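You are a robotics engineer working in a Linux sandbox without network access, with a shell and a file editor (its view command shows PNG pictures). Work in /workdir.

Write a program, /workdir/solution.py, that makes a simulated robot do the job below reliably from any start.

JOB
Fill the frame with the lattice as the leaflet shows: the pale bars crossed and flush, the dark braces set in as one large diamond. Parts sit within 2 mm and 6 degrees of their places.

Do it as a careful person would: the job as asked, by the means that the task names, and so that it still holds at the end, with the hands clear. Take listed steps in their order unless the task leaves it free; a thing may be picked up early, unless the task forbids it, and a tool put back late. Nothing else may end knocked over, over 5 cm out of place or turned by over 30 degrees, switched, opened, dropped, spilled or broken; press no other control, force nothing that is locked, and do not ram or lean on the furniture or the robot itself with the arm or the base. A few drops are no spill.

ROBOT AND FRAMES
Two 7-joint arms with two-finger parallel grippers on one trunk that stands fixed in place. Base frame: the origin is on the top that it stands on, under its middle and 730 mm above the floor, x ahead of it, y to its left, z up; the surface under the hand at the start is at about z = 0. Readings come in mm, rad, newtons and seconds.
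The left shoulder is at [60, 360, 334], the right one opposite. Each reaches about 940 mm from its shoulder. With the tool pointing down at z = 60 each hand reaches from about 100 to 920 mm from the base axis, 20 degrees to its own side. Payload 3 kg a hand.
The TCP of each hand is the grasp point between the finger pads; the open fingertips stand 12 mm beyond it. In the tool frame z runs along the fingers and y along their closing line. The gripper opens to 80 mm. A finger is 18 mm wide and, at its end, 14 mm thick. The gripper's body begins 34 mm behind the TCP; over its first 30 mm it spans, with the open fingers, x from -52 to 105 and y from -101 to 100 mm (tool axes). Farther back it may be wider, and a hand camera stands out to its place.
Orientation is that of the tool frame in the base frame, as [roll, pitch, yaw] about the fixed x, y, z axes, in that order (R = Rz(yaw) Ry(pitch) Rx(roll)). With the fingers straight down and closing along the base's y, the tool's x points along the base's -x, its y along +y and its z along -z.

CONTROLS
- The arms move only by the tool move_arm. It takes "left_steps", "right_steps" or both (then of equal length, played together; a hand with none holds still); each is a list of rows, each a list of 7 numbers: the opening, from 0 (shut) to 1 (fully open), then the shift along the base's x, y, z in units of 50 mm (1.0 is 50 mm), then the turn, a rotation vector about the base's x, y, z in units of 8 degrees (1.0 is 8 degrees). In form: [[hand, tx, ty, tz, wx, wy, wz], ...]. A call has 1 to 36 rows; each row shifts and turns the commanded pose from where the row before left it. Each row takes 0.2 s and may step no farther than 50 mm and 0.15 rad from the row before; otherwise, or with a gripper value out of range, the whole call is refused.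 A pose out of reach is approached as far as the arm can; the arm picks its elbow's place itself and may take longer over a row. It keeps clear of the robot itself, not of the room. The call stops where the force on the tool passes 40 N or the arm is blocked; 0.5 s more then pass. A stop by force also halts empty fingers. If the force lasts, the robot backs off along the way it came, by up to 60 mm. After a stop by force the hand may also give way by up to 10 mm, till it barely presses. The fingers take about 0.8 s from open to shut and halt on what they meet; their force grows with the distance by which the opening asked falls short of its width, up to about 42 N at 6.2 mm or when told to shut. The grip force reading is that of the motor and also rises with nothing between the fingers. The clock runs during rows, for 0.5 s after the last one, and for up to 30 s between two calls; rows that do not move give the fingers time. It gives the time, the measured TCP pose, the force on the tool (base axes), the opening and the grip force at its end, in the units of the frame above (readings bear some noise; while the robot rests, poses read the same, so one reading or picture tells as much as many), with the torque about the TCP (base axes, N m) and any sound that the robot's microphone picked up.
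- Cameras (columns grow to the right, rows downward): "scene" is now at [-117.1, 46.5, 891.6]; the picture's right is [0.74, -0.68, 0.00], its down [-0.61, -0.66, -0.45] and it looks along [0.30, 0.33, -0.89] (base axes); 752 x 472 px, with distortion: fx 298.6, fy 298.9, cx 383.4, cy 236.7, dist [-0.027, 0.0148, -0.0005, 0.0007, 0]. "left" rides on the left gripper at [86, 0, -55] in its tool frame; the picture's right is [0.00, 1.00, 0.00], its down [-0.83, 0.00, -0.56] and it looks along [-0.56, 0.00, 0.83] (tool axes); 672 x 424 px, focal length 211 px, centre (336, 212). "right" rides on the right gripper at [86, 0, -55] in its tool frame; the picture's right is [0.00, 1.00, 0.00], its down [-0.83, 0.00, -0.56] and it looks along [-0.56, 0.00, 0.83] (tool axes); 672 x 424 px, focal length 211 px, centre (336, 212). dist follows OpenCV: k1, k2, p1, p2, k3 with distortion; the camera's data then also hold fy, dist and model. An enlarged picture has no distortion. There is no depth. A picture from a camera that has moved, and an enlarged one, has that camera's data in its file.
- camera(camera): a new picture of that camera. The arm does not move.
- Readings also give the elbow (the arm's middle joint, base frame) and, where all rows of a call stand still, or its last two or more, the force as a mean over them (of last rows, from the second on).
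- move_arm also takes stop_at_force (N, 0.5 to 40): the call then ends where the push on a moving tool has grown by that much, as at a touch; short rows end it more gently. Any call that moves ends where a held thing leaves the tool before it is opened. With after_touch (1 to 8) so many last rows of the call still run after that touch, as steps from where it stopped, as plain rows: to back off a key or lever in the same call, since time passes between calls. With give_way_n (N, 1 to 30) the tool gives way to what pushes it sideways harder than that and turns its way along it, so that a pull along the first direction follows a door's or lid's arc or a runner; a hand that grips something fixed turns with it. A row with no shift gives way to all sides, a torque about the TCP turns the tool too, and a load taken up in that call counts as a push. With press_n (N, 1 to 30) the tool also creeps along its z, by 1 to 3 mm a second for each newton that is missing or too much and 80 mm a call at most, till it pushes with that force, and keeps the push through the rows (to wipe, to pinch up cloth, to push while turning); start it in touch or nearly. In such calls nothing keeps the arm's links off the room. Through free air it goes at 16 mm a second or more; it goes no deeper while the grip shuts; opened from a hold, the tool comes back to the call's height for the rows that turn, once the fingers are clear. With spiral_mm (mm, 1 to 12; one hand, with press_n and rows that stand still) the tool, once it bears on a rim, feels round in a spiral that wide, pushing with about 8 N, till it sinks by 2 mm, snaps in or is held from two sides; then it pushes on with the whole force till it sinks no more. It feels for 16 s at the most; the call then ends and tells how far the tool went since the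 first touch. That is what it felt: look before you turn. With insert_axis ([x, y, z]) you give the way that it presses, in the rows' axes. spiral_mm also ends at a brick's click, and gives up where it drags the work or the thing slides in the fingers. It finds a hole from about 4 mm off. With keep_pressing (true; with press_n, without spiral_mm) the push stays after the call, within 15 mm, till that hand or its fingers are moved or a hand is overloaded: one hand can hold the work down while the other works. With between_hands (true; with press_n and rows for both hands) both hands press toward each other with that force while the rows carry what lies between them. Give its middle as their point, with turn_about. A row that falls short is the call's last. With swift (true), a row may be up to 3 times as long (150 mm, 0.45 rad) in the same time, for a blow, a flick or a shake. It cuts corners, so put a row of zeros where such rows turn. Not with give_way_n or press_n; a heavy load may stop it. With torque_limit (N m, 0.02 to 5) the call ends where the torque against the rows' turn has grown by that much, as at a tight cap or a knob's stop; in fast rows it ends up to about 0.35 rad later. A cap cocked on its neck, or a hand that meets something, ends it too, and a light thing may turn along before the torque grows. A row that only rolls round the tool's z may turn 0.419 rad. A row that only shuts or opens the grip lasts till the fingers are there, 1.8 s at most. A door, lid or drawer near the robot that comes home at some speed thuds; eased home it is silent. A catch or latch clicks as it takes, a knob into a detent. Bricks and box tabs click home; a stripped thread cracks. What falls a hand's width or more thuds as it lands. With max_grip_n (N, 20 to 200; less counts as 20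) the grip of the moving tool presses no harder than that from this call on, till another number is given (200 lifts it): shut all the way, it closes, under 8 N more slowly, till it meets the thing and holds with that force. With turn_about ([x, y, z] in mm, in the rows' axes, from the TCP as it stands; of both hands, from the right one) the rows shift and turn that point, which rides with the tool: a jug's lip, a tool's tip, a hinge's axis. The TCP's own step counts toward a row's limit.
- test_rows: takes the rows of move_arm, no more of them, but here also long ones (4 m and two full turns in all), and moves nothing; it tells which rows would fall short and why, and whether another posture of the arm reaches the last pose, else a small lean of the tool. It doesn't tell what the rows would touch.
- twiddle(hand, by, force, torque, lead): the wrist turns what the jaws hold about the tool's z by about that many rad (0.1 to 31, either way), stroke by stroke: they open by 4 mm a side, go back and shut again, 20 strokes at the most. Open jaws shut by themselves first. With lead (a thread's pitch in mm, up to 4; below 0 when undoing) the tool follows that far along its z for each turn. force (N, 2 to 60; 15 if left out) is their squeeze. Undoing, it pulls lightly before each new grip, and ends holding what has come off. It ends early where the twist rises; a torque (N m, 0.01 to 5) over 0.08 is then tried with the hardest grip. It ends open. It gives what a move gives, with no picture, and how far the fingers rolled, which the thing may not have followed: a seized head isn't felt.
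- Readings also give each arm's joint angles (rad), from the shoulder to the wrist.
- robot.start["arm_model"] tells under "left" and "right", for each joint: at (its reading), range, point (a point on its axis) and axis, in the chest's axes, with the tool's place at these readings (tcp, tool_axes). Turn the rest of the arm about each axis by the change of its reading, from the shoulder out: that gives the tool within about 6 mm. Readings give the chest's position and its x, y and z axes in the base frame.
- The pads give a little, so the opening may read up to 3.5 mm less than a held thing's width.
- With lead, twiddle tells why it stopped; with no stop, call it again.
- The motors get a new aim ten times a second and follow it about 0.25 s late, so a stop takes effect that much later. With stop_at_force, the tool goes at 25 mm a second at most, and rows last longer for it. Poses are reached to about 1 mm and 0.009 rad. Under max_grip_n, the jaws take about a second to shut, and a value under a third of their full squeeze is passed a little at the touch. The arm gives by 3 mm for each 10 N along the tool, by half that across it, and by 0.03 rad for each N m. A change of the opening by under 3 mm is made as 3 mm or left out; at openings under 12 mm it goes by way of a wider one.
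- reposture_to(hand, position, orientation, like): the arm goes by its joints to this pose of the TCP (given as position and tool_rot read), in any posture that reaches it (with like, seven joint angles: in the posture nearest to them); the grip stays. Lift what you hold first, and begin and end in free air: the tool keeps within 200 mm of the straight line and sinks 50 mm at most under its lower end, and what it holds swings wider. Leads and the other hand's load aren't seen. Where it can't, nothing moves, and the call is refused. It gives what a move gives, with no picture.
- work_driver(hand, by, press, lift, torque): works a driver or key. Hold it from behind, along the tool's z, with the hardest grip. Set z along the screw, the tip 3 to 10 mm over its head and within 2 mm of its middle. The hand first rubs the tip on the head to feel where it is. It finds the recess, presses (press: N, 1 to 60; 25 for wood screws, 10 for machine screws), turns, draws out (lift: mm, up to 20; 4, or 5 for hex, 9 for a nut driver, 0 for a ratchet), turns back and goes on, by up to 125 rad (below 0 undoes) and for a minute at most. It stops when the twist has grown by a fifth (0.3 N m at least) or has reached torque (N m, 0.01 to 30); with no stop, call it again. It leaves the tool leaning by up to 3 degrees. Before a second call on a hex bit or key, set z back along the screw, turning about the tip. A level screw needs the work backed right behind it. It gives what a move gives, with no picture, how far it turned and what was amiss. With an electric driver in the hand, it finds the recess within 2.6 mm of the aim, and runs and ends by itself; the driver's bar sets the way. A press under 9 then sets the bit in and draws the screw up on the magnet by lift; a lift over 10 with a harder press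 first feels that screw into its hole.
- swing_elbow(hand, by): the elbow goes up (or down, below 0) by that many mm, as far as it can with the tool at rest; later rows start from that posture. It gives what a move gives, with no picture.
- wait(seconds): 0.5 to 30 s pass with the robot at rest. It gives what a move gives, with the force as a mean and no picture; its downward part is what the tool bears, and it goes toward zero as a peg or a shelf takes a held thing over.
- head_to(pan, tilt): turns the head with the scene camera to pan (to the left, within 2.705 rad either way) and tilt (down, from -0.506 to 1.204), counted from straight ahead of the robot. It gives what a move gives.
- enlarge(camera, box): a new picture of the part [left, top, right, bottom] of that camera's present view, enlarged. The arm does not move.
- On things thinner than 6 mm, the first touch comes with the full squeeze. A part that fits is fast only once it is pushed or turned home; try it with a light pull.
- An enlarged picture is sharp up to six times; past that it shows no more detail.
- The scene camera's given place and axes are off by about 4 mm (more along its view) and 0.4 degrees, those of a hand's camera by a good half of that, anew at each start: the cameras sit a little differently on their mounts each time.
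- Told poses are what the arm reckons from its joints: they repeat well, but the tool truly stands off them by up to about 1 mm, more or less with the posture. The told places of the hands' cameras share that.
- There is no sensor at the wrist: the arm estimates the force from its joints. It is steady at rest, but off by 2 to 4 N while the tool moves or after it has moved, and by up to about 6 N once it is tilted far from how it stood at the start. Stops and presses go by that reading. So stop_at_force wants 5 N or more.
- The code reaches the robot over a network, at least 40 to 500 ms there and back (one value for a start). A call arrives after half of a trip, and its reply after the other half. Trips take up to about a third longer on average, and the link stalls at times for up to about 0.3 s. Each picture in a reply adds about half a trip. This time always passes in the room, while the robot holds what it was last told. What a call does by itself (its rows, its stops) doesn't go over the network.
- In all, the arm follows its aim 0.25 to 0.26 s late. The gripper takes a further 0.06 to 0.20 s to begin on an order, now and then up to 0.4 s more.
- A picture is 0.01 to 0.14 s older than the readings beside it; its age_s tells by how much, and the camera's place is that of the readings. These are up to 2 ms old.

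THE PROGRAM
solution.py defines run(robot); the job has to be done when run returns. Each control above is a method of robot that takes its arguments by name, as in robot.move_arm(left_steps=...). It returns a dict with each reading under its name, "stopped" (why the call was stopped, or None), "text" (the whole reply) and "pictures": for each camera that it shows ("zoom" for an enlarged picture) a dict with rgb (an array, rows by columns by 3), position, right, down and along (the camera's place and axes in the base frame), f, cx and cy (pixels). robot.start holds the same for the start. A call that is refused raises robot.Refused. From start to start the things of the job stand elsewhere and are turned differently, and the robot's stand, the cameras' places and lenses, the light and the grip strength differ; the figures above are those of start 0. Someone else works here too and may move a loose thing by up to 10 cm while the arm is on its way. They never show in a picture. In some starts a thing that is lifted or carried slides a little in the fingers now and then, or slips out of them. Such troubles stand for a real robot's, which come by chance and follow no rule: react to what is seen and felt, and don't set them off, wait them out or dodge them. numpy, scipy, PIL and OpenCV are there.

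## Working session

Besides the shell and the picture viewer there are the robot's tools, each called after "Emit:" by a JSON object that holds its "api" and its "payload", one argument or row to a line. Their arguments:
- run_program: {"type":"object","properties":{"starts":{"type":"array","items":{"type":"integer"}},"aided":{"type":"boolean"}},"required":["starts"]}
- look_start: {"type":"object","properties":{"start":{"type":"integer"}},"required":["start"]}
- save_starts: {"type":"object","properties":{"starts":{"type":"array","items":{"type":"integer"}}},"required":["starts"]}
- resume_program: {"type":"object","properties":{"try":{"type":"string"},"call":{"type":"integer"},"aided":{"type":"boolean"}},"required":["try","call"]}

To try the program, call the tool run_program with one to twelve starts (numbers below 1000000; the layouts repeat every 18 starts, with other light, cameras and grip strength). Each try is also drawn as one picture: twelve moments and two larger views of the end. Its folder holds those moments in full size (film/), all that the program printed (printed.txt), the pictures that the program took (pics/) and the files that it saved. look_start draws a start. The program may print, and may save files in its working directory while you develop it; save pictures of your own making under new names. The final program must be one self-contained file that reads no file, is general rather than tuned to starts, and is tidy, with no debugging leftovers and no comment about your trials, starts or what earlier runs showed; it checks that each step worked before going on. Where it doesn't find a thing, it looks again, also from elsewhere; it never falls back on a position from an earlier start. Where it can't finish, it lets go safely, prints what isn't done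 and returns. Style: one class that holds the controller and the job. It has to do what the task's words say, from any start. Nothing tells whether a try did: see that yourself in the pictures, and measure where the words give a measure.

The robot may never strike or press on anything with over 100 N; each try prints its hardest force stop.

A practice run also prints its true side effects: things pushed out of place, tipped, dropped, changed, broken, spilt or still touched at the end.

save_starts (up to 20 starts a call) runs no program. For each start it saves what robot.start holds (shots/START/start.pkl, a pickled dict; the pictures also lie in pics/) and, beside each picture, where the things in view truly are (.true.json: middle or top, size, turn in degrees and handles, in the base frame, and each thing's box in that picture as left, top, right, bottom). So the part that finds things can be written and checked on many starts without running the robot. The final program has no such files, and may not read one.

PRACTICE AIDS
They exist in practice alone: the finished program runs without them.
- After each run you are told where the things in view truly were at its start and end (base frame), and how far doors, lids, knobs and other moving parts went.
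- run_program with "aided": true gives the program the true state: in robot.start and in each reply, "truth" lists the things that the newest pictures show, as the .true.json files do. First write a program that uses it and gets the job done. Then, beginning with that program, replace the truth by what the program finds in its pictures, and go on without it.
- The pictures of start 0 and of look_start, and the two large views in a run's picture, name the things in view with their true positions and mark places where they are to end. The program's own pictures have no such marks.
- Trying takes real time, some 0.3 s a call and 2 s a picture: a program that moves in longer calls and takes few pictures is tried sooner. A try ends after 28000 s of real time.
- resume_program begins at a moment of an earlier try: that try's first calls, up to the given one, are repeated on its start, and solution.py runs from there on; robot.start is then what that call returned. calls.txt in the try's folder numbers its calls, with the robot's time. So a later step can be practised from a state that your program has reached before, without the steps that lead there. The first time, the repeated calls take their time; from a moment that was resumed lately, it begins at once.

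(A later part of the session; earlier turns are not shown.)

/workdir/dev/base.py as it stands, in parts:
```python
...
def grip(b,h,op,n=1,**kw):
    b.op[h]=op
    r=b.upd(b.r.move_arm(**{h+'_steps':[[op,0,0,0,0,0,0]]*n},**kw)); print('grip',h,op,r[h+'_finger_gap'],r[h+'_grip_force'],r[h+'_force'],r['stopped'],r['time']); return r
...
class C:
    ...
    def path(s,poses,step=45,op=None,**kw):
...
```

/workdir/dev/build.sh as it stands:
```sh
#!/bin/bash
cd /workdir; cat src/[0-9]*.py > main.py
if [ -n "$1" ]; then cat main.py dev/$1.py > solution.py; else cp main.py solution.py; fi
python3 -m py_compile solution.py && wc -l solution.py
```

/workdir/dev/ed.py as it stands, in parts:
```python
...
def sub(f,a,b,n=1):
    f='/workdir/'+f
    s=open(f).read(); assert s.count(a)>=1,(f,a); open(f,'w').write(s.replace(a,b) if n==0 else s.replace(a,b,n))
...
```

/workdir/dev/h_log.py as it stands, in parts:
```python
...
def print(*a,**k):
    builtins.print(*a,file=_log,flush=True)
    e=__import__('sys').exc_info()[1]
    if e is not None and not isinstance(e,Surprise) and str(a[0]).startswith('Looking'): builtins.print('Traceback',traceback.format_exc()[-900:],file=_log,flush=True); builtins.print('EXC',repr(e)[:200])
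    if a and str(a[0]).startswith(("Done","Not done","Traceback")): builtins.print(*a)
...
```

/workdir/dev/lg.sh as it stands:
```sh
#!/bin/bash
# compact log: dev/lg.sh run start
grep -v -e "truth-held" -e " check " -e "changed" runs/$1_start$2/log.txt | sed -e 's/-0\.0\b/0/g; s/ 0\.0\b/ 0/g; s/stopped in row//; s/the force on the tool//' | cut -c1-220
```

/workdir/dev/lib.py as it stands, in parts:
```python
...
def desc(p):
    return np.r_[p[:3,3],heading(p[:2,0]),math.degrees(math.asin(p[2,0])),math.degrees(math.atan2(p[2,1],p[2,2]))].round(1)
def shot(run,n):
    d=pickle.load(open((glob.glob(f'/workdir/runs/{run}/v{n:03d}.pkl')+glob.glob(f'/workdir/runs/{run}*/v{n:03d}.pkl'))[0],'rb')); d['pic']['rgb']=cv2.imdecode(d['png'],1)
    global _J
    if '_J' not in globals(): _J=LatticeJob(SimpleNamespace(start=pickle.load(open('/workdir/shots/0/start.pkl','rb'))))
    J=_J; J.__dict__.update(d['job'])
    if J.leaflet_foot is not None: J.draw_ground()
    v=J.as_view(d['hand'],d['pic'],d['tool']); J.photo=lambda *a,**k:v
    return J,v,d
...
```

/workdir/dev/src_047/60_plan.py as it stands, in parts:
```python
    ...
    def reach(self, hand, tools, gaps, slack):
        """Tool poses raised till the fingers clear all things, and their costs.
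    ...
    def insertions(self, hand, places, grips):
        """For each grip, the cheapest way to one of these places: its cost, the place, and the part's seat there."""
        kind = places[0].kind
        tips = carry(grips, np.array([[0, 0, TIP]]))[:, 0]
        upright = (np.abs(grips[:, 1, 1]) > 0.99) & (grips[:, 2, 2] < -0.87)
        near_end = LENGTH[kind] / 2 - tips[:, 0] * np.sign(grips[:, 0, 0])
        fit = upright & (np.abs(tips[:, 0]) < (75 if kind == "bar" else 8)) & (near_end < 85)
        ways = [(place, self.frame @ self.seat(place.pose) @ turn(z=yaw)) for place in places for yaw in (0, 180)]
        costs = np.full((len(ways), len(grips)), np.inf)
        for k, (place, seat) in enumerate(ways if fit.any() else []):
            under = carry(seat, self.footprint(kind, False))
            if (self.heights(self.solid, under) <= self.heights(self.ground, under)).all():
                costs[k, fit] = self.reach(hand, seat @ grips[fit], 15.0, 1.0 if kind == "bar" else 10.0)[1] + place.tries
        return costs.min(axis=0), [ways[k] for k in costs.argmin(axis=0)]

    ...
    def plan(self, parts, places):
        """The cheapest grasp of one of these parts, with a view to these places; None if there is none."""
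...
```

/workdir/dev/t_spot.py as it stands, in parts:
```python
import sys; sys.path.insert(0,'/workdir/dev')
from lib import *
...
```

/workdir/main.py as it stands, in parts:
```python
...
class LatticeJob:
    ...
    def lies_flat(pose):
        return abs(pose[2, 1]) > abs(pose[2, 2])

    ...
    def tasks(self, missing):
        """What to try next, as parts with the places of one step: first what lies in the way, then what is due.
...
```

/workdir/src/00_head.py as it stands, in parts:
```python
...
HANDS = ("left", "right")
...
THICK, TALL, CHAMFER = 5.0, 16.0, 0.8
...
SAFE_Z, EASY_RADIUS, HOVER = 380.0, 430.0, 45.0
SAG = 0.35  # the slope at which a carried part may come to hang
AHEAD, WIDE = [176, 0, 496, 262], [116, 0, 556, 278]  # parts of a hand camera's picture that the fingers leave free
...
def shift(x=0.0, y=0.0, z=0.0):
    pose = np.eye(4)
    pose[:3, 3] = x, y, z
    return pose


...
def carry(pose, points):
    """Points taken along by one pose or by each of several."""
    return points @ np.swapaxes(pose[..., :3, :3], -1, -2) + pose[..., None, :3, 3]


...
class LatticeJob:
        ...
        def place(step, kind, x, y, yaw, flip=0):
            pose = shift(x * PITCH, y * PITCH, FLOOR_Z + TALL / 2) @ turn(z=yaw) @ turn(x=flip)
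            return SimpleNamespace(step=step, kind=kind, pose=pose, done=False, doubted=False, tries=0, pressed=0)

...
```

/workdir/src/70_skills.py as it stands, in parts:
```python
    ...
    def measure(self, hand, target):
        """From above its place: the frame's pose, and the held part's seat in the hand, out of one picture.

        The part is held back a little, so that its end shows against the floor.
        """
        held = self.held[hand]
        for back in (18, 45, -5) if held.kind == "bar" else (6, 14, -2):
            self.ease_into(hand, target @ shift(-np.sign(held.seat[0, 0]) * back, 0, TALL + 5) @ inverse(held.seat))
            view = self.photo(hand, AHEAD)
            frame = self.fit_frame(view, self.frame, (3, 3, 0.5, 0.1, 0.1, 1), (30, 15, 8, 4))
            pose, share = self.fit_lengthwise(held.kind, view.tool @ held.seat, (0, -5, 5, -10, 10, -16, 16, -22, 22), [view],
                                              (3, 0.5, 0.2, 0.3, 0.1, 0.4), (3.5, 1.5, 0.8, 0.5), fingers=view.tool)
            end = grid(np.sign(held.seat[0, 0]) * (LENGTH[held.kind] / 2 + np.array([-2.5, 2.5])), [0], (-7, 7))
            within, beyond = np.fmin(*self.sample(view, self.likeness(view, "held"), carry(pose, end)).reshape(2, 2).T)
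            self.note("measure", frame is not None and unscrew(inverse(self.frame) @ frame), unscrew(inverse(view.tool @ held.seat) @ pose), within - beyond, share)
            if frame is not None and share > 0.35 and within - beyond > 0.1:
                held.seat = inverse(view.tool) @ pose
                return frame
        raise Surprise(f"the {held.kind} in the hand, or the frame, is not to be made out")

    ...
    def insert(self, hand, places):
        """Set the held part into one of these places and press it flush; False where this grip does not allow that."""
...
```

```bash
cd /workdir; dev/lg.sh 053 199 | sed -n 1,22p | cut -c1-150; awk '$2>=110 && $2<=140' runs/053_start199/calls.txt; grep -h "stop" runs/053_start199/log.txt | cut -c1-200
```

```text
  90 #17 frame [0.1 -0.7 0 -0.1 -0.1 0.2]
  90 #17 survey (6 8) [292.3 350.0 0 0 0 0.1]
  90 #17 plan (left bar [283.8 619.5 18.9 0 0 90.2] 1025 2.96)
 123 #18 look bar [1.2 0.4 0 0 0 0.1] 0.83
 135 #18 level 8.74 (0.70 1.10 1.00) 16.00
Looking again: a bar has slid in the fingers, or the top of the frame is not there.
 187 #26 frame [0 -0.4 0.2 0 0.1 0.3]
 187 #26 survey (6 8) [292.3 350.0 0 0 0 0.1]
 187 #26 plan (right bar [168.2 73.8 19.1 0 0 89.4] 10 2.52)
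 215 #27 look bar [0.3 -0.2 0 0 0 0.3] 0.89
 228 #27 level 0.24 (-0.10 0.20 2.00) 16.00
 230 #28 measure [0.1 -0.3 0.2 0 0 0] [-0.3 0.3 0 0 0 0] 0.74 0.99
 235 #28 insert 0.15 [0.4 -0.4 -0.2 0 -0.2 -0.1] (-0.30 0.30 0.70) 0.00
 258 #28 press -0.10 -0.40 right 3.93 [292.4 279.4] [269.3 252.0]
 281 #28 press 0.00 -0.29 right 8.06 [292.2 425.6] [269.0 452.9]
 281 #28 plan (left bar [242.0 619.1 19.0 0 0 90.0] 1025 3.97)
 294 #29 look bar [1.8 0.6 0 0 0 0.2] 0.82
 307 #29 level -0.15 (0.90 0.20 -0.10) 16.00
 309 #30 measure [-0.1 -0.7 0 0 0 0.3] [-0.6 0.3 0 0 0 0.2] 0.85 1.00
 314 #30 insert 0.12 [0.0 0.4 -0.1 0.1 -0.2 -0.3] (1.40 0.20 0.40) 0.00
 336 #30 press 0.10 -0.49 left 4.52 [334.4 277.0] [357.6 249.7]
 356 #30 press 0.00 -0.39 left 4.01 [336.0 416.6] [359.1 443.9]
63 120.4 s test_rows
64 123.3 s move_arm
65 123.4 s enlarge
66 124.8 s move_arm
67 126.6 s move_arm
68 128.0 s move_arm
69 129.7 s move_arm
70 129.8 s test_rows
71 132.4 s move_arm
72 134.1 s move_arm
73 135.4 s move_arm
74 137.1 s move_arm
75 137.6 s test_rows
 135 #18    stop left row 4 (left hand): F changed by as [0.5 -0.1 24.9] (0.70 1.10 1.00)
 146 #18    stop left row 3 (left hand): F changed by as [0.9 0.0 12.5] (0.10 0.70 0.80)
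 228 #27    stop right row 10 (right hand): F changed by  [0.3 0.9 16.3] (-0.10 0.20 2.00)
 248 #28    stop right row 13 (right hand): F changed by  [-0.3 0.7 10.5] (0.50 1.80 1.20)
 257 #28    stop right row 15 (right hand): F changed by  [0.1 0.5 10.6] (-0.40 0.20 0.30)
 269 #28    stop right row 17 (right hand): F changed by  [0.3 0.7 10.7] (0.00 -0.10 0.00)
 279 #28    stop right row 18 (right hand): F changed by  [0.4 0.6 10.7] (-0.20 1.30 0.40)
 307 #29    stop left row 8 (left hand): F changed by as [0.7 -0.1 15.7] (0.90 0.20 -0.10)
 327 #30    stop left row 12 (left hand): F changed by a [0.8 -0.2 10.6] (0.00 1.60 0.20)
 335 #30    stop left row 9 (left hand): F changed by as [0.5 0.4 10.5] (-1.00 0.80 0.70)
 346 #30    stop left row 12 (left hand): F changed by a [0.5 -0.1 10.6] (-0.10 0.60 1.00)
 355 #30    stop left row 12 (left hand): F changed by a [0.2 0.5 10.6] (-0.30 -0.10 1.40)
 380 #31    stop left row 4 (left hand): F changed by as [0.5 0.1 4.0] (0.30 2.10 2.70)
 413 #32    stop right row 9 (right hand): F changed by a [0.1 0.4 16.0] (0.20 -0.30 0.20)
 414 #32    stop right None [4.2 -7.4 0.3] (0.00 0.00 -0.10)
 433 #33    stop right row 13 (right hand): F changed by  [0.3 0.5 10.9] (-0.50 0.30 0.90)
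 442 #33    stop right row 14 (right hand): F changed by  [-0.2 0.6 10.7] (-1.00 -0.50 1.50)
 454 #33    stop right row 13 (right hand): F changed by  [0.7 0.5 10.6] (-0.90 0.60 1.30)
 466 #33    stop right row 16 (right hand): F changed by  [-0.2 -0.1 10.8] (-0.20 0.10 2.60)
 494 #34    stop left row 7 (left hand): F changed by as [0.4 0.5 19.3] (0.20 0.70 1.00)
 515 #35    stop left row 10 (left hand): F changed by a [0.1 0.3 10.5] (0.80 1.60 0.80)
 524 #35    stop left row 12 (left hand): F changed by a [0.2 -0.5 10.6] (2.40 1.60 0.20)
 535 #35    stop left row 12 (left hand): F changed by a [0.6 -0.4 10.7] (0.70 0.60 1.20)
 544 #35    stop left row 12 (left hand): F changed by a [0.6 0.6 10.6] (1.80 1.20 2.00)
 565 #36    stop left row 8 (left hand): F changed by as [0.1 0.0 15.9] (1.30 0.90 0.60)
 587 #37    stop left row 10 (left hand): F changed by a [1.0 -0.1 10.6] (2.00 1.10 2.30)
 597 #37    stop left row 10 (left hand): F changed by a [0.2 -0.8 10.6] (0.50 1.80 -0.10)
 608 #37    stop left row 12 (left hand): F changed by a [0.2 -0.5 10.4] (1.00 0.50 2.10)
 616 #37    stop left row 11 (left hand): F changed by a [0.3 -0.3 10.6] (1.60 0.30 1.70)
 636 #38    stop left row 8 (left hand): F changed by as [-0.1 -0.0 15.7] (-0.70 -0.40 4.60)
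 659 #39    stop left row 11 (left hand): F changed by a [0.3 0.4 10.6] (1.30 0.20 2.00)
 668 #39    stop left row 9 (left hand): F changed by as [0.5 -0.4 10.5] (1.10 0.00 0.70)
 679 #39    stop left row 12 (left hand): F changed by a [0.4 -0.2 10.6] (-0.20 -0.30 2.10)
 688 #39    stop left row 12 (left hand): F changed by a [0.7 -0.3 10.6] (0.70 0.80 0.30)
 707 #40    stop left row 8 (left hand): F changed by as [0.6 1.0 15.9] (0.90 0.90 0.90)
 724 #41    stop left row 11 (left hand): F changed by a [0.5 0.0 10.9] (1.30 1.20 1.90)
 732 #41    stop left row 10 (left hand): F changed by a [0.7 0.4 10.7] (0.30 0.40 1.20)
 751 #42    stop left row 8 (left hand): F changed by as [0.6 0.4 15.9] (0.90 0.40 2.60)
 768 #43    stop left row 10 (left hand): F changed by a [0.9 0.3 10.7] (1.30 1.10 1.90)
 777 #43    stop left row 12 (left hand): F changed by a [0.3 0.1 10.6] (0.40 1.60 0.50)
 807 #44    stop right row 10 (right hand): F changed by  [-0.2 0.7 15.7] (-1.00 0.00 2.90)
 826 #45    stop right row 15 (right hand): F changed by  [0.2 0.5 10.5] (0.10 -0.30 1.90)
 836 #45    stop right row 13 (right hand): F changed by  [0.5 -0.1 10.4] (0.50 -0.90 0.80)
 860 #46    stop right row 10 (right hand): F changed by  [0.3 1.3 15.9] (1.10 0.30 1.70)
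 878 #47    stop right row 18 (right hand): F changed by  [-0.3 0.7 10.7] (-0.20 -0.30 0.70)
 888 #47    stop right row 14 (right hand): F changed by  [0.0 0.3 10.6] (0.20 -1.40 0.70)
 920 #48    stop left row 8 (left hand): F changed by as [0.6 -1.0 15.7] (0.80 -0.40 0.80)
 937 #49    stop left row 12 (left hand): F changed by a [0.2 0.1 10.8] (1.10 -0.20 2.40)
 946 #49    stop left row 10 (left hand): F changed by a [0.5 -0.0 10.6] (1.30 0.50 0.20)
 977 #51    stop right row 10 (right hand): F changed by  [0.9 1.4 16.0] (0.30 0.60 4.10)
 995 #52    stop right row 17 (right hand): F changed by  [0.3 0.8 10.9] (0.40 -0.30 1.90)
1004 #52    stop right row 13 (right hand): F changed by  [0.4 0.3 10.9] (-0.20 0.50 0.30)
1033 #53    stop left row 4 (left hand): F changed by as [0.3 0.3 3.2] (0.90 0.80 1.00)
1053 #54    stop left row 9 (left hand): F changed by as [0.4 -0.8 15.9] (1.10 0.50 1.80)
1070 #55    stop left row 10 (left hand): F changed by a [0.5 -0.2 10.7] (1.30 0.20 1.30)
1079 #55    stop left row 10 (left hand): F changed by a [1.0 -0.1 10.5] (1.70 0.40 0.90)
1098 #56    stop left row 4 (left hand): F passed its li [-0.5 -0.3 3.3] (1.10 1.80 0.40)
1155 #57    stop right row 4 (right hand): F changed by a [-0.3 0.1 4.8] (0.00 1.30 2.40)
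1178 #58    stop right row 10 (right hand): F changed by  [1.1 1.2 16.0] (-0.40 -0.10 2.40)
1196 #59    stop right row 16 (right hand): F changed by  [0.1 0.5 10.5] (0.10 0.50 1.30)
1204 #59    stop right row 12 (right hand): F changed by  [1.0 0.1 10.8] (-0.30 0.00 1.60)
```

```bash
cd /workdir; cat > /tmp/e.py <<'E'
import sys; sys.path.insert(0,'/workdir/dev')
from ed import *
sub('src/00_head.py',"""SAG = 0.35""","""HELD_BACK = {"bar": (18, 45, -5), "brace": (6, 14, -2)}  # how far short of its place a held part is looked at
SAG = 0.35""")
sub('src/70_skills.py',"""        for back in (18, 45, -5) if held.kind == "bar" else (6, 14, -2):""","""        for back in HELD_BACK[held.kind]:""")
sub('src/60_plan.py',"""                costs[k, fit] = self.reach(hand, seat @ grips[fit], 15.0, 1.0 if kind == "bar" else 10.0)[1] + place.tries
""","""                backs = np.array([seat @ shift(-np.sign(grip[0, 0]) * HELD_BACK[kind][0], 0, TALL) @ grip for grip in grips[fit]])
                cramped = self.reach(hand, backs, 0.0, 10.0)[1] == np.inf
                costs[k, fit] = self.reach(hand, seat @ grips[fit], 15.0, 1.0 if kind == "bar" else 10.0)[1]
                costs[k, fit] += 3 * cramped + place.tries
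""")
E
python3 /tmp/e.py; dev/build.sh h_log; cat > dev/t_margin.py <<'E'
from lib import *
for run,n in (('048_start199',24),('053_start229',24),('053_start229',26),('053_start211',24),('053_start171',18),('053_start217',18)):
    J,v,d=shot(run,n); J.held={h:None for h in HANDS}; J.refused=[]
    missing=[p for p in J.places if not p.done]
    for parts,places in J.tasks(missing):
        t=time.time(); p=J.plan(parts,places)
        if p:
            g=J.grips[p.part.kind,J.lies_flat(p.part.pose)].grip[p.row]
            print(run,n,len(missing),p.hand,p.row,round(p.cost,2),desc(p.part.pose),carry(g,np.array([[0,0,12.]]))[0],round(math.degrees(math.acos(-g[2,2]))),round(time.time()-t,2)); break
E
cd dev; python3 t_margin.py; for s in 199 211 229 217; do grep -h plan ../runs/053_start$s/log.txt | head -8 | cut -c1-100; echo; done
```

```text
1727 solution.py
048_start199 24 12 right 995 17.16 [167.8  74.8  19.  -90.    0.    0. ] [69.   0.  -0.2] 25 0.34
053_start229 24 12 right 940 15.09 [316.7 -24.5  19.  180.    0.   -0. ] [-69.    0.   -0.2] 25 0.38
053_start211 24 12 right 940 15.09 [318.4 -24.9  19.  180.   -0.    0. ] [-69.    0.   -0.2] 25 0.34
053_start171 18 14 left 665 2.99 [249.9 520.1  18.9  90.    0.    0. ] [23.    0.   -1.22] 18 0.99
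053_start217 18 14 left 1025 2.94 [242.5 620.7  19.   90.   -0.    0. ] [23.   0.  -0.2] 25 1.14
  90 #17 plan (left bar [283.8 619.5 18.9 0.0 -0.0 90.2] 1025 2.96)
 187 #26 plan (right bar [168.2 73.8 19.1 0.0 -0.0 89.4] 10 2.52)
 281 #28 plan (left bar [242.0 619.1 19.0 -0.0 0.0 90.0] 1025 3.97)
 356 #30 plan (left bar [202.3 585.3 19.0 0.0 0.0 86.2] 755 21.51)
 383 #31 plan (right bar [167.6 74.9 19.0 0.0 0.0 -90.0] 925 4.24)
 467 #33 plan (left bar [325.6 619.3 19.0 127.1 127.4 -0.0] 665 2.27)
 546 #35 plan (left bar [367.4 619.6 19.0 127.1 127.4 0.0] 1025 2.41)
 618 #37 plan (left bar [409.4 619.7 19.0 127.1 127.5 0.0] 665 2.49)

 115 #17 plan (left bar [284.1 619.6 19.1 -0.0 0.0 90.1] 1025 2.96)
 214 #19 plan (left bar [242.0 619.5 19.0 -0.0 0.0 90.0] 360 20.98)
 246 #20 plan (right bar [293.3 0.1 19.0 -0.0 -0.0 0.0] 125 2.51)
 342 #22 plan (left bar [129.0 573.3 10.5 -61.0 -90.5 87.0] 1115 47.21)
 416 #23 plan (right bar [318.4 -24.9 19.0 0.0 -0.0 180.0] 925 4.01)
 504 #25 plan (left bar [325.9 619.6 19.0 127.4 127.2 -0.0] 665 2.27)
 598 #27 plan (left bar [367.6 619.8 19.0 -127.3 -127.3 -0.0] 1025 2.41)
 683 #29 plan (left bar [409.6 620.0 19.0 -127.3 -127.2 -0.0] 665 2.49)

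  93 #17 plan (left bar [283.9 619.3 19.1 -0.0 0.0 90.2] 665 2.77)
 188 #19 plan (left bar [242.0 619.5 19.1 -0.0 0.0 90.3] 360 20.98)
 215 #20 plan (right bar [291.7 0.6 19.0 -0.0 -0.0 0.0] 125 2.52)
 296 #22 plan (left bar [129.1 575.1 10.5 -58.3 -86.3 89.4] 1115 47.10)
 359 #23 plan (right bar [316.7 -24.5 19.0 0.0 -0.0 180.0] 925 4.01)
 385 #24 plan (right bar [341.5 -74.5 8.0 -0.0 0.0 180.0] 925 3.96)
 469 #35 plan (right bar [265.9 2.5 19.1 -0.0 0.0 -0.4] 275 5.13)
 591 #38 plan (left bar [325.7 619.0 19.0 -126.9 -127.6 -0.0] 665 2.27)

  86 #17 plan (left bar [284.4 620.7 19.0 0.0 0.0 90.0] 665 2.75)
 170 #19 plan (left bar [242.5 620.7 19.0 -0.0 0.0 90.0] 360 20.96)
 196 #20 plan (right bar [167.9 75.7 19.0 0.0 -0.0 -90.0] 125 2.53)
 274 #22 plan (left bar [203.1 587.2 18.9 -0.0 0.0 86.1] 755 21.48)
 305 #23 plan (right bar [167.9 75.7 19.0 -0.0 -0.0 -90.0] 925 4.25)
 386 #25 plan (left bar [326.4 620.5 19.0 127.3 127.3 -0.0] 665 2.25)
 464 #27 plan (left bar [368.4 620.5 19.0 127.2 127.3 -0.0] 1025 2.40)
 534 #29 plan (left bar [410.5 620.5 19.0 127.3 127.3 -0.0] 665 2.47)
```

```bash
cd /workdir; sed -i 's/+= 3 \* cramped/+= 5 * cramped/' src/60_plan.py; dev/build.sh h_log
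```

```text
1727 solution.py
```

Emit:
{"api": "run_program", "payload": {
  "starts": [235,247,216,218,219,220,221,222,223,224,225,226]
}}

```text
start 235: the program ran to its end; ended at 1212 s after 644 calls; force stops 2, the hardest at 40 N; side effects: none; picture: runs/054_start235/film.png
truly, at the start (base frame, mm): notched bar middle [242.0, 620.0, 19.0], turned -90.0 degrees; notched bar middle [284.0, 620.0, 19.0], turned -90.0 degrees; notched bar middle [326.0, 620.0, 19.0], turned -90.0 degrees; notched bar middle [368.0, 620.0, 19.0], turned -90.0 degrees; notched bar middle [410.0, 620.0, 19.0], turned -90.0 degrees; pointed brace middle [299.0, -24.0, 19.0], turned 10.0 degrees; pointed brace middle [333.0, 175.0, 19.0], turned 23.0 degrees; pointed brace middle [472.0, 366.0, 3.0], turned -84.0 degrees; pointed brace middle [473.0, 253.0, 8.0], turned -79.0 degrees; pointed brace middle [283.0, 88.0, 19.0], turned 81.0 degrees; pointed brace middle [403.0, 85.0, 19.0], turned 172.0 degrees; pointed brace middle [433.0, 24.0, 19.0], turned -121.0 degrees; pointed brace middle [175.0, 197.0, 19.0], turned 13.0 degrees; lattice frame middle [293.0, 350.0, 20.0], turned -90.0 degrees; lattice panel parts board middle [305.0, 350.0, 8.0], turned -90.0 degrees; lattice panel leaflet middle [604.0, 342.0, 133.0], turned -90.0 degrees
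truly, at the end (base frame, mm): notched bar middle [247.0, 350.0, 22.0], turned 90.0 degrees; notched bar middle [340.0, 350.0, 22.0], turned -90.0 degrees; notched bar middle [294.0, 350.0, 22.0], turned -90.0 degrees; notched bar middle [294.0, 304.0, 22.0], turned -180.0 degrees; notched bar middle [293.0, 351.0, 22.0], turned -180.0 degrees; notched bar middle [293.0, 397.0, 22.0], turned -180.0 degrees; pointed brace middle [224.0, 373.0, 22.0], turned 45.0 degrees; pointed brace middle [363.0, 328.0, 22.0], turned 45.0 degrees; pointed brace middle [224.0, 327.0, 22.0], turned -45.0 degrees; pointed brace middle [317.0, 281.0, 22.0], turned -135.0 degrees; pointed brace middle [316.0, 420.0, 22.0], turned 135.0 degrees; pointed brace middle [363.0, 374.0, 22.0], turned 135.0 degrees; pointed brace middle [270.0, 420.0, 22.0], turned 46.0 degrees; pointed brace middle [270.0, 281.0, 22.0], turned -45.0 degrees
Done.

start 247: the program ran to its end; ended at 1211 s after 667 calls; force stops 1, the hardest at 58 N; side effects: none; picture: runs/054_start247/film.png
truly, at the start (base frame, mm): notched bar middle [284.0, 620.0, 19.0], turned -90.0 degrees; notched bar middle [326.0, 620.0, 19.0], turned -90.0 degrees; notched bar middle [368.0, 620.0, 19.0], turned -90.0 degrees; notched bar middle [410.0, 620.0, 19.0], turned -90.0 degrees; pointed brace middle [429.0, 67.0, 19.0], turned -45.0 degrees; pointed brace middle [482.0, 367.0, 3.0], turned -107.0 degrees; pointed brace middle [445.0, 176.0, 19.0], turned 23.0 degrees; pointed brace middle [308.0, 212.0, 19.0], turned 164.0 degrees; pointed brace middle [151.0, 12.0, 19.0], turned -146.0 degrees; pointed brace middle [185.0, 116.0, 19.0], turned 176.0 degrees; pointed brace middle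 [166.0, 79.0, 19.0], turned 148.0 degrees; pointed brace middle [288.0, 80.0, 19.0], turned 143.0 degrees; lattice panel leaflet middle [593.0, 377.0, 133.0], turned -89.0 degrees; lattice frame middle [293.0, 350.0, 20.0], turned -90.0 degrees; lattice panel parts board middle [305.0, 350.0, 8.0], turned -90.0 degrees; split spindle middle [266.0, -235.0, 82.0], turned 10.0 degrees
truly, at the end (base frame, mm): notched bar middle [247.0, 350.0, 22.0], turned -90.0 degrees; notched bar middle [293.0, 350.0, 22.0], turned 90.0 degrees; notched bar middle [339.0, 350.0, 22.0], turned -90.0 degrees; notched bar middle [293.0, 303.0, 22.0], turned 180.0 degrees; notched bar middle [293.0, 350.0, 22.0], turned 180.0 degrees; notched bar middle [293.0, 396.0, 22.0], turned 180.0 degrees; pointed brace middle [316.0, 280.0, 22.0], turned -135.0 degrees; pointed brace middle [223.0, 327.0, 22.0], turned -45.0 degrees; pointed brace middle [362.0, 327.0, 22.0], turned 45.0 degrees; pointed brace middle [316.0, 419.0, 22.0], turned 135.0 degrees; pointed brace middle [223.0, 373.0, 22.0], turned -135.0 degrees; pointed brace middle [270.0, 280.0, 22.0], turned 135.0 degrees; pointed brace middle [270.0, 419.0, 22.0], turned -135.0 degrees; pointed brace middle [362.0, 373.0, 22.0], turned 135.0 degrees
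Done.

start 216: the program ran to its end; ended at 1129 s after 667 calls; force stops 0; side effects: none; picture: runs/054_start216/film.png
truly, at the start (base frame, mm): notched bar middle [202.0, 612.0, 19.0], turned 46.0 degrees; notched bar middle [292.0, 670.0, 19.0], turned -90.0 degrees; notched bar middle [334.0, 670.0, 19.0], turned -90.0 degrees; notched bar middle [376.0, 670.0, 19.0], turned -90.0 degrees; notched bar middle [418.0, 670.0, 19.0], turned -90.0 degrees; notched bar middle [460.0, 670.0, 19.0], turned -90.0 degrees; pointed brace middle [224.0, 170.0, 19.0], turned 175.0 degrees; pointed brace middle [402.0, 239.0, 19.0], turned 13.0 degrees; pointed brace middle [501.0, 425.0, 19.0], turned 13.0 degrees; pointed brace middle [491.0, 340.0, 19.0], turned 9.0 degrees; pointed brace middle [219.0, 247.0, 19.0], turned 0.0 degrees; pointed brace middle [527.0, 139.0, 8.0], turned -57.0 degrees; pointed brace middle [336.0, 23.0, 19.0], turned 171.0 degrees; pointed brace middle [482.0, 167.0, 19.0], turned -180.0 degrees; lattice frame middle [343.0, 400.0, 20.0], turned -90.0 degrees; lattice panel parts board middle [355.0, 400.0, 8.0], turned -90.0 degrees
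truly, at the end (base frame, mm): notched bar middle [297.0, 400.0, 22.0], turned 90.0 degrees; notched bar middle [390.0, 400.0, 22.0], turned -90.0 degrees; notched bar middle [344.0, 400.0, 22.0], turned -90.0 degrees; notched bar middle [344.0, 354.0, 22.0], turned 180.0 degrees; notched bar middle [344.0, 447.0, 22.0], turned 180.0 degrees; notched bar middle [344.0, 400.0, 22.0], turned 180.0 degrees; pointed brace middle [367.0, 331.0, 22.0], turned -136.0 degrees; pointed brace middle [320.0, 469.0, 22.0], turned 45.0 degrees; pointed brace middle [367.0, 470.0, 22.0], turned -45.0 degrees; pointed brace middle [413.0, 423.0, 22.0], turned -45.0 degrees; pointed brace middle [320.0, 331.0, 22.0], turned -45.0 degrees; pointed brace middle [274.0, 377.0, 22.0], turned 135.0 degrees; pointed brace middle [274.0, 424.0, 22.0], turned 45.0 degrees; pointed brace middle [413.0, 377.0, 22.0], turned -135.0 degrees
Done.

start 218: the program ran to its end; ended at 1284 s after 681 calls; force stops 0; side effects: none; picture: runs/054_start218/film.png
truly, at the start (base frame, mm): notched bar middle [301.0, 127.0, 19.0], turned -179.0 degrees; notched bar middle [178.0, 344.0, 3.0], turned -83.0 degrees; notched bar middle [250.0, 179.0, 19.0], turned -174.0 degrees; notched bar middle [376.0, 270.0, 19.0], turned -90.0 degrees; notched bar middle [418.0, 270.0, 19.0], turned -90.0 degrees; notched bar middle [460.0, 270.0, 19.0], turned -90.0 degrees; pointed brace middle [405.0, -252.0, 19.0], turned 161.0 degrees; pointed brace middle [346.0, -151.0, 19.0], turned 178.0 degrees; pointed brace middle [429.0, -145.0, 19.0], turned -151.0 degrees; pointed brace middle [491.0, -116.0, 19.0], turned -64.0 degrees; pointed brace middle [228.0, -368.0,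 19.0], turned -167.0 degrees; pointed brace middle [394.0, -373.0, 19.0], turned -23.0 degrees; pointed brace middle [227.0, -216.0, 19.0], turned 119.0 degrees; pointed brace middle [487.0, -385.0, 19.0], turned 14.0 degrees; lattice panel leaflet middle [633.0, -19.0, 133.0], turned -92.0 degrees; lattice frame middle [343.0, 0.0, 20.0], turned -90.0 degrees
truly, at the end (base frame, mm): notched bar middle [343.0, 0.0, 22.0], turned 90.0 degrees; notched bar middle [296.0, 0.0, 22.0], turned 90.0 degrees; notched bar middle [389.0, 0.0, 22.0], turned -90.0 degrees; notched bar middle [343.0, -46.0, 22.0], turned 0.0 degrees; notched bar middle [343.0, 0.0, 22.0], turned 0.0 degrees; notched bar middle [343.0, 46.0, 22.0], turned 180.0 degrees; pointed brace middle [412.0, 23.0, 22.0], turned -45.0 degrees; pointed brace middle [366.0, 69.0, 22.0], turned -45.0 degrees; pointed brace middle [273.0, 23.0, 22.0], turned -135.0 degrees; pointed brace middle [412.0, -23.0, 22.0], turned 45.0 degrees; pointed brace middle [319.0, -69.0, 22.0], turned -45.0 degrees; pointed brace middle [366.0, -69.0, 22.0], turned 45.0 degrees; pointed brace middle [273.0, -23.0, 22.0], turned 135.0 degrees; pointed brace middle [320.0, 70.0, 22.0], turned 45.0 degrees
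Done.

start 219: the program ran to its end; ended at 1221 s after 655 calls; force stops 0; side effects: none; picture: runs/054_start219/film.png
truly, at the start (base frame, mm): notched bar middle [218.0, 301.0, 19.0], turned 92.0 degrees; notched bar middle [292.0, 270.0, 19.0], turned -90.0 degrees; notched bar middle [211.0, 147.0, 19.0], turned -3.0 degrees; notched bar middle [376.0, 270.0, 19.0], turned -90.0 degrees; notched bar middle [418.0, 270.0, 19.0], turned -90.0 degrees; notched bar middle [460.0, 270.0, 19.0], turned -90.0 degrees; pointed brace middle [468.0, -234.0, 19.0], turned 110.0 degrees; pointed brace middle [402.0, -147.0, 19.0], turned 177.0 degrees; pointed brace middle [499.0, 40.0, 19.0], turned -109.0 degrees; pointed brace middle [503.0, -100.0, 19.0], turned -47.0 degrees; pointed brace middle [262.0, -359.0, 19.0], turned -127.0 degrees; pointed brace middle [325.0, -355.0, 19.0], turned 105.0 degrees; pointed brace middle [230.0, -269.0, 19.0], turned 179.0 degrees; pointed brace middle [186.0, -321.0, 9.0], turned 50.0 degrees; lattice panel leaflet middle [640.0, 0.0, 133.0], turned -90.0 degrees; lattice frame middle [343.0, 0.0, 20.0], turned -90.0 degrees
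truly, at the end (base frame, mm): notched bar middle [343.0, 0.0, 22.0], turned 90.0 degrees; notched bar middle [389.0, 0.0, 22.0], turned -90.0 degrees; notched bar middle [296.0, 0.0, 22.0], turned 90.0 degrees; notched bar middle [342.0, -46.0, 22.0], turned 0.0 degrees; notched bar middle [343.0, 0.0, 22.0], turned 0.0 degrees; notched bar middle [343.0, 46.0, 22.0], turned 180.0 degrees; pointed brace middle [274.0, 24.0, 22.0], turned 45.0 degrees; pointed brace middle [320.0, 70.0, 22.0], turned -135.0 degrees; pointed brace middle [319.0, -69.0, 22.0], turned 134.0 degrees; pointed brace middle [365.0, -69.0, 22.0], turned -135.0 degrees; pointed brace middle [412.0, 23.0, 22.0], turned -45.0 degrees; pointed brace middle [273.0, -23.0, 22.0], turned 135.0 degrees; pointed brace middle [366.0, 69.0, 22.0], turned -45.0 degrees; pointed brace middle [412.0, -24.0, 22.0], turned 45.0 degrees
Done.

start 220: the program ran to its end; ended at 1049 s after 603 calls; force stops 0; side effects: none; picture: runs/054_start220/film.png
truly, at the start (base frame, mm): notched bar middle [188.0, 99.0, 17.0], turned 138.0 degrees; notched bar middle [292.0, 170.0, 19.0], turned -90.0 degrees; notched bar middle [334.0, 170.0, 19.0], turned -90.0 degrees; notched bar middle [376.0, 170.0, 19.0], turned -90.0 degrees; notched bar middle [418.0, 170.0, 19.0], turned -90.0 degrees; notched bar middle [460.0, 170.0, 19.0], turned -90.0 degrees; pointed brace middle [191.0, -49.0, 8.0], turned -86.0 degrees; pointed brace middle [493.0, -301.0, 19.0], turned -67.0 degrees; pointed brace middle [334.0, -265.0, 19.0], turned 112.0 degrees; pointed brace middle [425.0, -248.0, 19.0], turned -88.0 degrees; pointed brace middle [464.0, -481.0, 19.0], turned 24.0 degrees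; pointed brace middle [201.0, -361.0, 19.0], turned 137.0 degrees; pointed brace middle [499.0, -433.0, 19.0], turned -166.0 degrees; pointed brace middle [299.0, -348.0, 19.0], turned 117.0 degrees; lattice panel leaflet middle [644.0, -103.0, 133.0], turned -92.0 degrees; lattice frame middle [343.0, -100.0, 20.0], turned -90.0 degrees
truly, at the end (base frame, mm): notched bar middle [389.0, -100.0, 22.0], turned 90.0 degrees; notched bar middle [343.0, -100.0, 22.0], turned -90.0 degrees; notched bar middle [297.0, -100.0, 22.0], turned -90.0 degrees; notched bar middle [343.0, -146.0, 22.0], turned 0.0 degrees; notched bar middle [343.0, -100.0, 22.0], turned 0.0 degrees; notched bar middle [343.0, -54.0, 22.0], turned 0.0 degrees; pointed brace middle [273.0, -123.0, 22.0], turned -45.0 degrees; pointed brace middle [412.0, -124.0, 22.0], turned 45.0 degrees; pointed brace middle [274.0, -77.0, 22.0], turned 45.0 degrees; pointed brace middle [320.0, -31.0, 22.0], turned -135.0 degrees; pointed brace middle [413.0, -77.0, 22.0], turned 135.0 degrees; pointed brace middle [365.0, -170.0, 22.0], turned -135.0 degrees; pointed brace middle [366.0, -31.0, 22.0], turned -45.0 degrees; pointed brace middle [319.0, -169.0, 22.0], turned 135.0 degrees
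Done.

start 221: the program ran to its end; ended at 1216 s after 685 calls; force stops 0; side effects: none; picture: runs/054_start221/film.png
truly, at the start (base frame, mm): notched bar middle [228.0, 246.0, 19.0], turned -75.0 degrees; notched bar middle [292.0, 170.0, 19.0], turned -90.0 degrees; notched bar middle [334.0, 170.0, 19.0], turned -90.0 degrees; notched bar middle [376.0, 170.0, 19.0], turned -90.0 degrees; notched bar middle [418.0, 170.0, 19.0], turned -90.0 degrees; notched bar middle [460.0, 170.0, 19.0], turned -90.0 degrees; pointed brace middle [530.0, -476.0, 3.0], turned -111.0 degrees; pointed brace middle [349.0, -246.0, 19.0], turned -23.0 degrees; pointed brace middle [505.0, -30.0, 19.0], turned 82.0 degrees; pointed brace middle [518.0, -193.0, 8.0], turned -83.0 degrees; pointed brace middle [219.0, -327.0, 19.0], turned 127.0 degrees; pointed brace middle [285.0, -472.0, 19.0], turned -104.0 degrees; pointed brace middle [349.0, -368.0, 19.0], turned 144.0 degrees; lattice panel leaflet middle [641.0, -22.0, 133.0], turned -90.0 degrees; split spindle middle [316.0, -685.0, 82.0], turned 10.0 degrees; lattice frame middle [343.0, -100.0, 20.0], turned -90.0 degrees
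truly, at the end (base frame, mm): 
Done.

start 222: the program ran to its end; ended at 906 s after 524 calls; force stops 1, the hardest at 40 N; side effects: none; picture: runs/054_start222/film.png
truly, at the start (base frame, mm): notched bar middle [212.0, 192.0, 19.0], turned 114.0 degrees; notched bar middle [292.0, 170.0, 19.0], turned -90.0 degrees; notched bar middle [506.0, 212.0, 19.0], turned -100.0 degrees; notched bar middle [376.0, 170.0, 19.0], turned -90.0 degrees; notched bar middle [418.0, 170.0, 19.0], turned -90.0 degrees; notched bar middle [460.0, 170.0, 19.0], turned -90.0 degrees; pointed brace middle [275.0, -233.0, 19.0], turned 169.0 degrees; pointed brace middle [403.0, -254.0, 19.0], turned -172.0 degrees; pointed brace middle [497.0, -190.0, 19.0], turned -26.0 degrees; pointed brace middle [470.0, -314.0, 19.0], turned 59.0 degrees; pointed brace middle [190.0, -220.0, 8.0], turned 103.0 degrees; pointed brace middle [203.0, -313.0, 19.0], turned 59.0 degrees; pointed brace middle [261.0, -285.0, 19.0], turned -176.0 degrees; pointed brace middle [363.0, -501.0, 16.0], turned 81.0 degrees; lattice panel leaflet middle [644.0, -171.0, 133.0], turned -91.0 degrees; lattice frame middle [343.0, -100.0, 20.0], turned -90.0 degrees
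truly, at the end (base frame, mm): 
Done.

start 223: the program ran to its end; ended at 1222 s after 595 calls; force stops 0; side effects: none; picture: runs/054_start223/film.png
truly, at the start (base frame, mm): notched bar middle [292.0, 470.0, 19.0], turned -90.0 degrees; notched bar middle [376.0, 470.0, 19.0], turned -90.0 degrees; notched bar middle [418.0, 470.0, 19.0], turned -90.0 degrees; notched bar middle [460.0, 470.0, 19.0], turned -90.0 degrees; pointed brace middle [238.0, -122.0, 19.0], turned -79.0 degrees; pointed brace middle [326.0, 61.0, 19.0], turned -21.0 degrees; pointed brace middle [498.0, 96.0, 19.0], turned -90.0 degrees; pointed brace middle [465.0, 50.0, 19.0], turned -73.0 degrees; pointed brace middle [197.0, -11.0, 8.0], turned 91.0 degrees; pointed brace middle [192.0, 89.0, 16.0], turned -1.0 degrees; pointed brace middle [323.0, -201.0, 16.0], turned -92.0 degrees; pointed brace middle [237.0, -209.0, 9.0], turned -121.0 degrees; lattice panel leaflet middle [636.0, 186.0, 133.0], turned -87.0 degrees
truly, at the end (base frame, mm): notched bar middle [343.0, 200.0, 22.0], turned -90.0 degrees; notched bar middle [390.0, 200.0, 22.0], turned -90.0 degrees; notched bar middle [297.0, 200.0, 22.0], turned 90.0 degrees; notched bar middle [343.0, 247.0, 22.0], turned -180.0 degrees; notched bar middle [343.0, 200.0, 22.0], turned -180.0 degrees; notched bar middle [344.0, 154.0, 22.0], turned -180.0 degrees; pointed brace middle [320.0, 269.0, 22.0], turned 46.0 degrees; pointed brace middle [413.0, 224.0, 22.0], turned -44.0 degrees; pointed brace middle [367.0, 131.0, 22.0], turned 46.0 degrees; pointed brace middle [366.0, 270.0, 22.0], turned -45.0 degrees; pointed brace middle [321.0, 131.0, 22.0], turned 136.0 degrees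; pointed brace middle [273.0, 223.0, 22.0], turned -134.0 degrees; pointed brace middle [413.0, 177.0, 22.0], turned -135.0 degrees; pointed brace middle [274.0, 177.0, 22.0], turned 134.0 degrees
Done.

start 224: the program ran to its end; ended at 1067 s after 586 calls; force stops 0; side effects: none; picture: runs/054_start224/film.png
truly, at the start (base frame, mm): notched bar middle [196.0, 231.0, 18.0], turned -127.0 degrees; notched bar middle [292.0, 270.0, 19.0], turned -90.0 degrees; notched bar middle [334.0, 270.0, 19.0], turned -90.0 degrees; notched bar middle [376.0, 270.0, 19.0], turned -90.0 degrees; notched bar middle [418.0, 270.0, 19.0], turned -90.0 degrees; notched bar middle [460.0, 270.0, 19.0], turned -90.0 degrees; pointed brace middle [281.0, -276.0, 19.0], turned 176.0 degrees; pointed brace middle [376.0, -166.0, 19.0], turned 167.0 degrees; pointed brace middle [486.0, -181.0, 19.0], turned -40.0 degrees; pointed brace middle [524.0, -89.0, 3.0], turned 98.0 degrees; pointed brace middle [250.0, -150.0, 19.0], turned 162.0 degrees; pointed brace middle [321.0, -387.0, 19.0], turned -73.0 degrees; pointed brace middle [209.0, -261.0, 19.0], turned 104.0 degrees; pointed brace middle [358.0, -371.0, 19.0], turned 101.0 degrees; lattice panel leaflet middle [651.0, 10.0, 133.0], turned -90.0 degrees; lattice frame middle [343.0, 0.0, 20.0], turned -90.0 degrees
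truly, at the end (base frame, mm): notched bar middle [389.0, 0.0, 22.0], turned -90.0 degrees; notched bar middle [343.0, 0.0, 22.0], turned -90.0 degrees; notched bar middle [296.0, 0.0, 22.0], turned -90.0 degrees; notched bar middle [343.0, -46.0, 22.0], turned 0.0 degrees; notched bar middle [343.0, 0.0, 22.0], turned 0.0 degrees; notched bar middle [343.0, 46.0, 22.0], turned 180.0 degrees; pointed brace middle [412.0, 23.0, 22.0], turned -45.0 degrees; pointed brace middle [320.0, 70.0, 22.0], turned -135.0 degrees; pointed brace middle [274.0, 23.0, 22.0], turned -135.0 degrees; pointed brace middle [413.0, -23.0, 22.0], turned 45.0 degrees; pointed brace middle [366.0, 70.0, 22.0], turned -46.0 degrees; pointed brace middle [273.0, -23.0, 22.0], turned 135.0 degrees; pointed brace middle [320.0, -69.0, 22.0], turned -45.0 degrees; pointed brace middle [366.0, -69.0, 22.0], turned -135.0 degrees
Done.

start 225: the program ran to its end; ended at 1127 s after 609 calls; force stops 0; side effects: none; picture: runs/054_start225/film.png
truly, at the start (base frame, mm): notched bar middle [250.0, 520.0, 19.0], turned -90.0 degrees; notched bar middle [334.0, 520.0, 19.0], turned -90.0 degrees; notched bar middle [376.0, 520.0, 19.0], turned -90.0 degrees; notched bar middle [418.0, 520.0, 19.0], turned -90.0 degrees; notched bar middle [460.0, 520.0, 19.0], turned -90.0 degrees; pointed brace middle [237.0, 64.0, 19.0], turned -70.0 degrees; pointed brace middle [490.0, 229.0, 19.0], turned 96.0 degrees; pointed brace middle [381.0, 45.0, 19.0], turned -90.0 degrees; pointed brace middle [518.0, 29.0, 8.0], turned 79.0 degrees; pointed brace middle [390.0, -138.0, 19.0], turned 77.0 degrees; pointed brace middle [479.0, -125.0, 19.0], turned 168.0 degrees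; pointed brace middle [337.0, -39.0, 19.0], turned -14.0 degrees; pointed brace middle [339.0, -88.0, 19.0], turned -9.0 degrees; lattice panel leaflet middle [628.0, 320.0, 133.0], turned -91.0 degrees; lattice frame middle [343.0, 250.0, 20.0], turned -90.0 degrees; lattice panel parts board middle [355.0, 250.0, 8.0], turned -90.0 degrees
truly, at the end (base frame, mm): notched bar middle [344.0, 250.0, 22.0], turned -90.0 degrees; notched bar middle [298.0, 250.0, 22.0], turned 90.0 degrees; notched bar middle [390.0, 250.0, 22.0], turned -90.0 degrees; notched bar middle [344.0, 250.0, 22.0], turned -180.0 degrees; notched bar middle [344.0, 204.0, 22.0], turned -180.0 degrees; notched bar middle [344.0, 296.0, 22.0], turned -180.0 degrees; pointed brace middle [367.0, 319.0, 22.0], turned -45.0 degrees; pointed brace middle [274.0, 227.0, 22.0], turned 135.0 degrees; pointed brace middle [413.0, 273.0, 22.0], turned -45.0 degrees; pointed brace middle [367.0, 180.0, 22.0], turned 45.0 degrees; pointed brace middle [321.0, 319.0, 22.0], turned -135.0 degrees; pointed brace middle [321.0, 181.0, 22.0], turned -45.0 degrees; pointed brace middle [274.0, 273.0, 22.0], turned -135.0 degrees; pointed brace middle [413.0, 227.0, 22.0], turned 45.0 degrees
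Done.

start 226: the program ran to its end; ended at 1379 s after 680 calls; force stops 1, the hardest at 40 N; side effects: none; picture: runs/054_start226/film.png
truly, at the start (base frame, mm): notched bar middle [214.0, 357.0, 19.0], turned 81.0 degrees; notched bar middle [292.0, 370.0, 19.0], turned -90.0 degrees; notched bar middle [334.0, 370.0, 19.0], turned -90.0 degrees; notched bar middle [376.0, 370.0, 19.0], turned -90.0 degrees; notched bar middle [418.0, 370.0, 19.0], turned -90.0 degrees; notched bar middle [460.0, 370.0, 19.0], turned -90.0 degrees; pointed brace middle [278.0, -309.0, 3.0], turned -21.0 degrees; pointed brace middle [323.0, -105.0, 19.0], turned -90.0 degrees; pointed brace middle [476.0, 60.0, 19.0], turned 114.0 degrees; pointed brace middle [436.0, -35.0, 19.0], turned -158.0 degrees; pointed brace middle [346.0, -161.0, 19.0], turned -93.0 degrees; pointed brace middle [179.0, -36.0, 3.0], turned -82.0 degrees; pointed brace middle [203.0, -263.0, 19.0], turned 89.0 degrees; pointed brace middle [488.0, -131.0, 19.0], turned 93.0 degrees; lattice panel leaflet middle [630.0, 95.0, 133.0], turned -89.0 degrees; lattice frame middle [343.0, 100.0, 20.0], turned -90.0 degrees
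truly, at the end (base frame, mm): 
Done.
```

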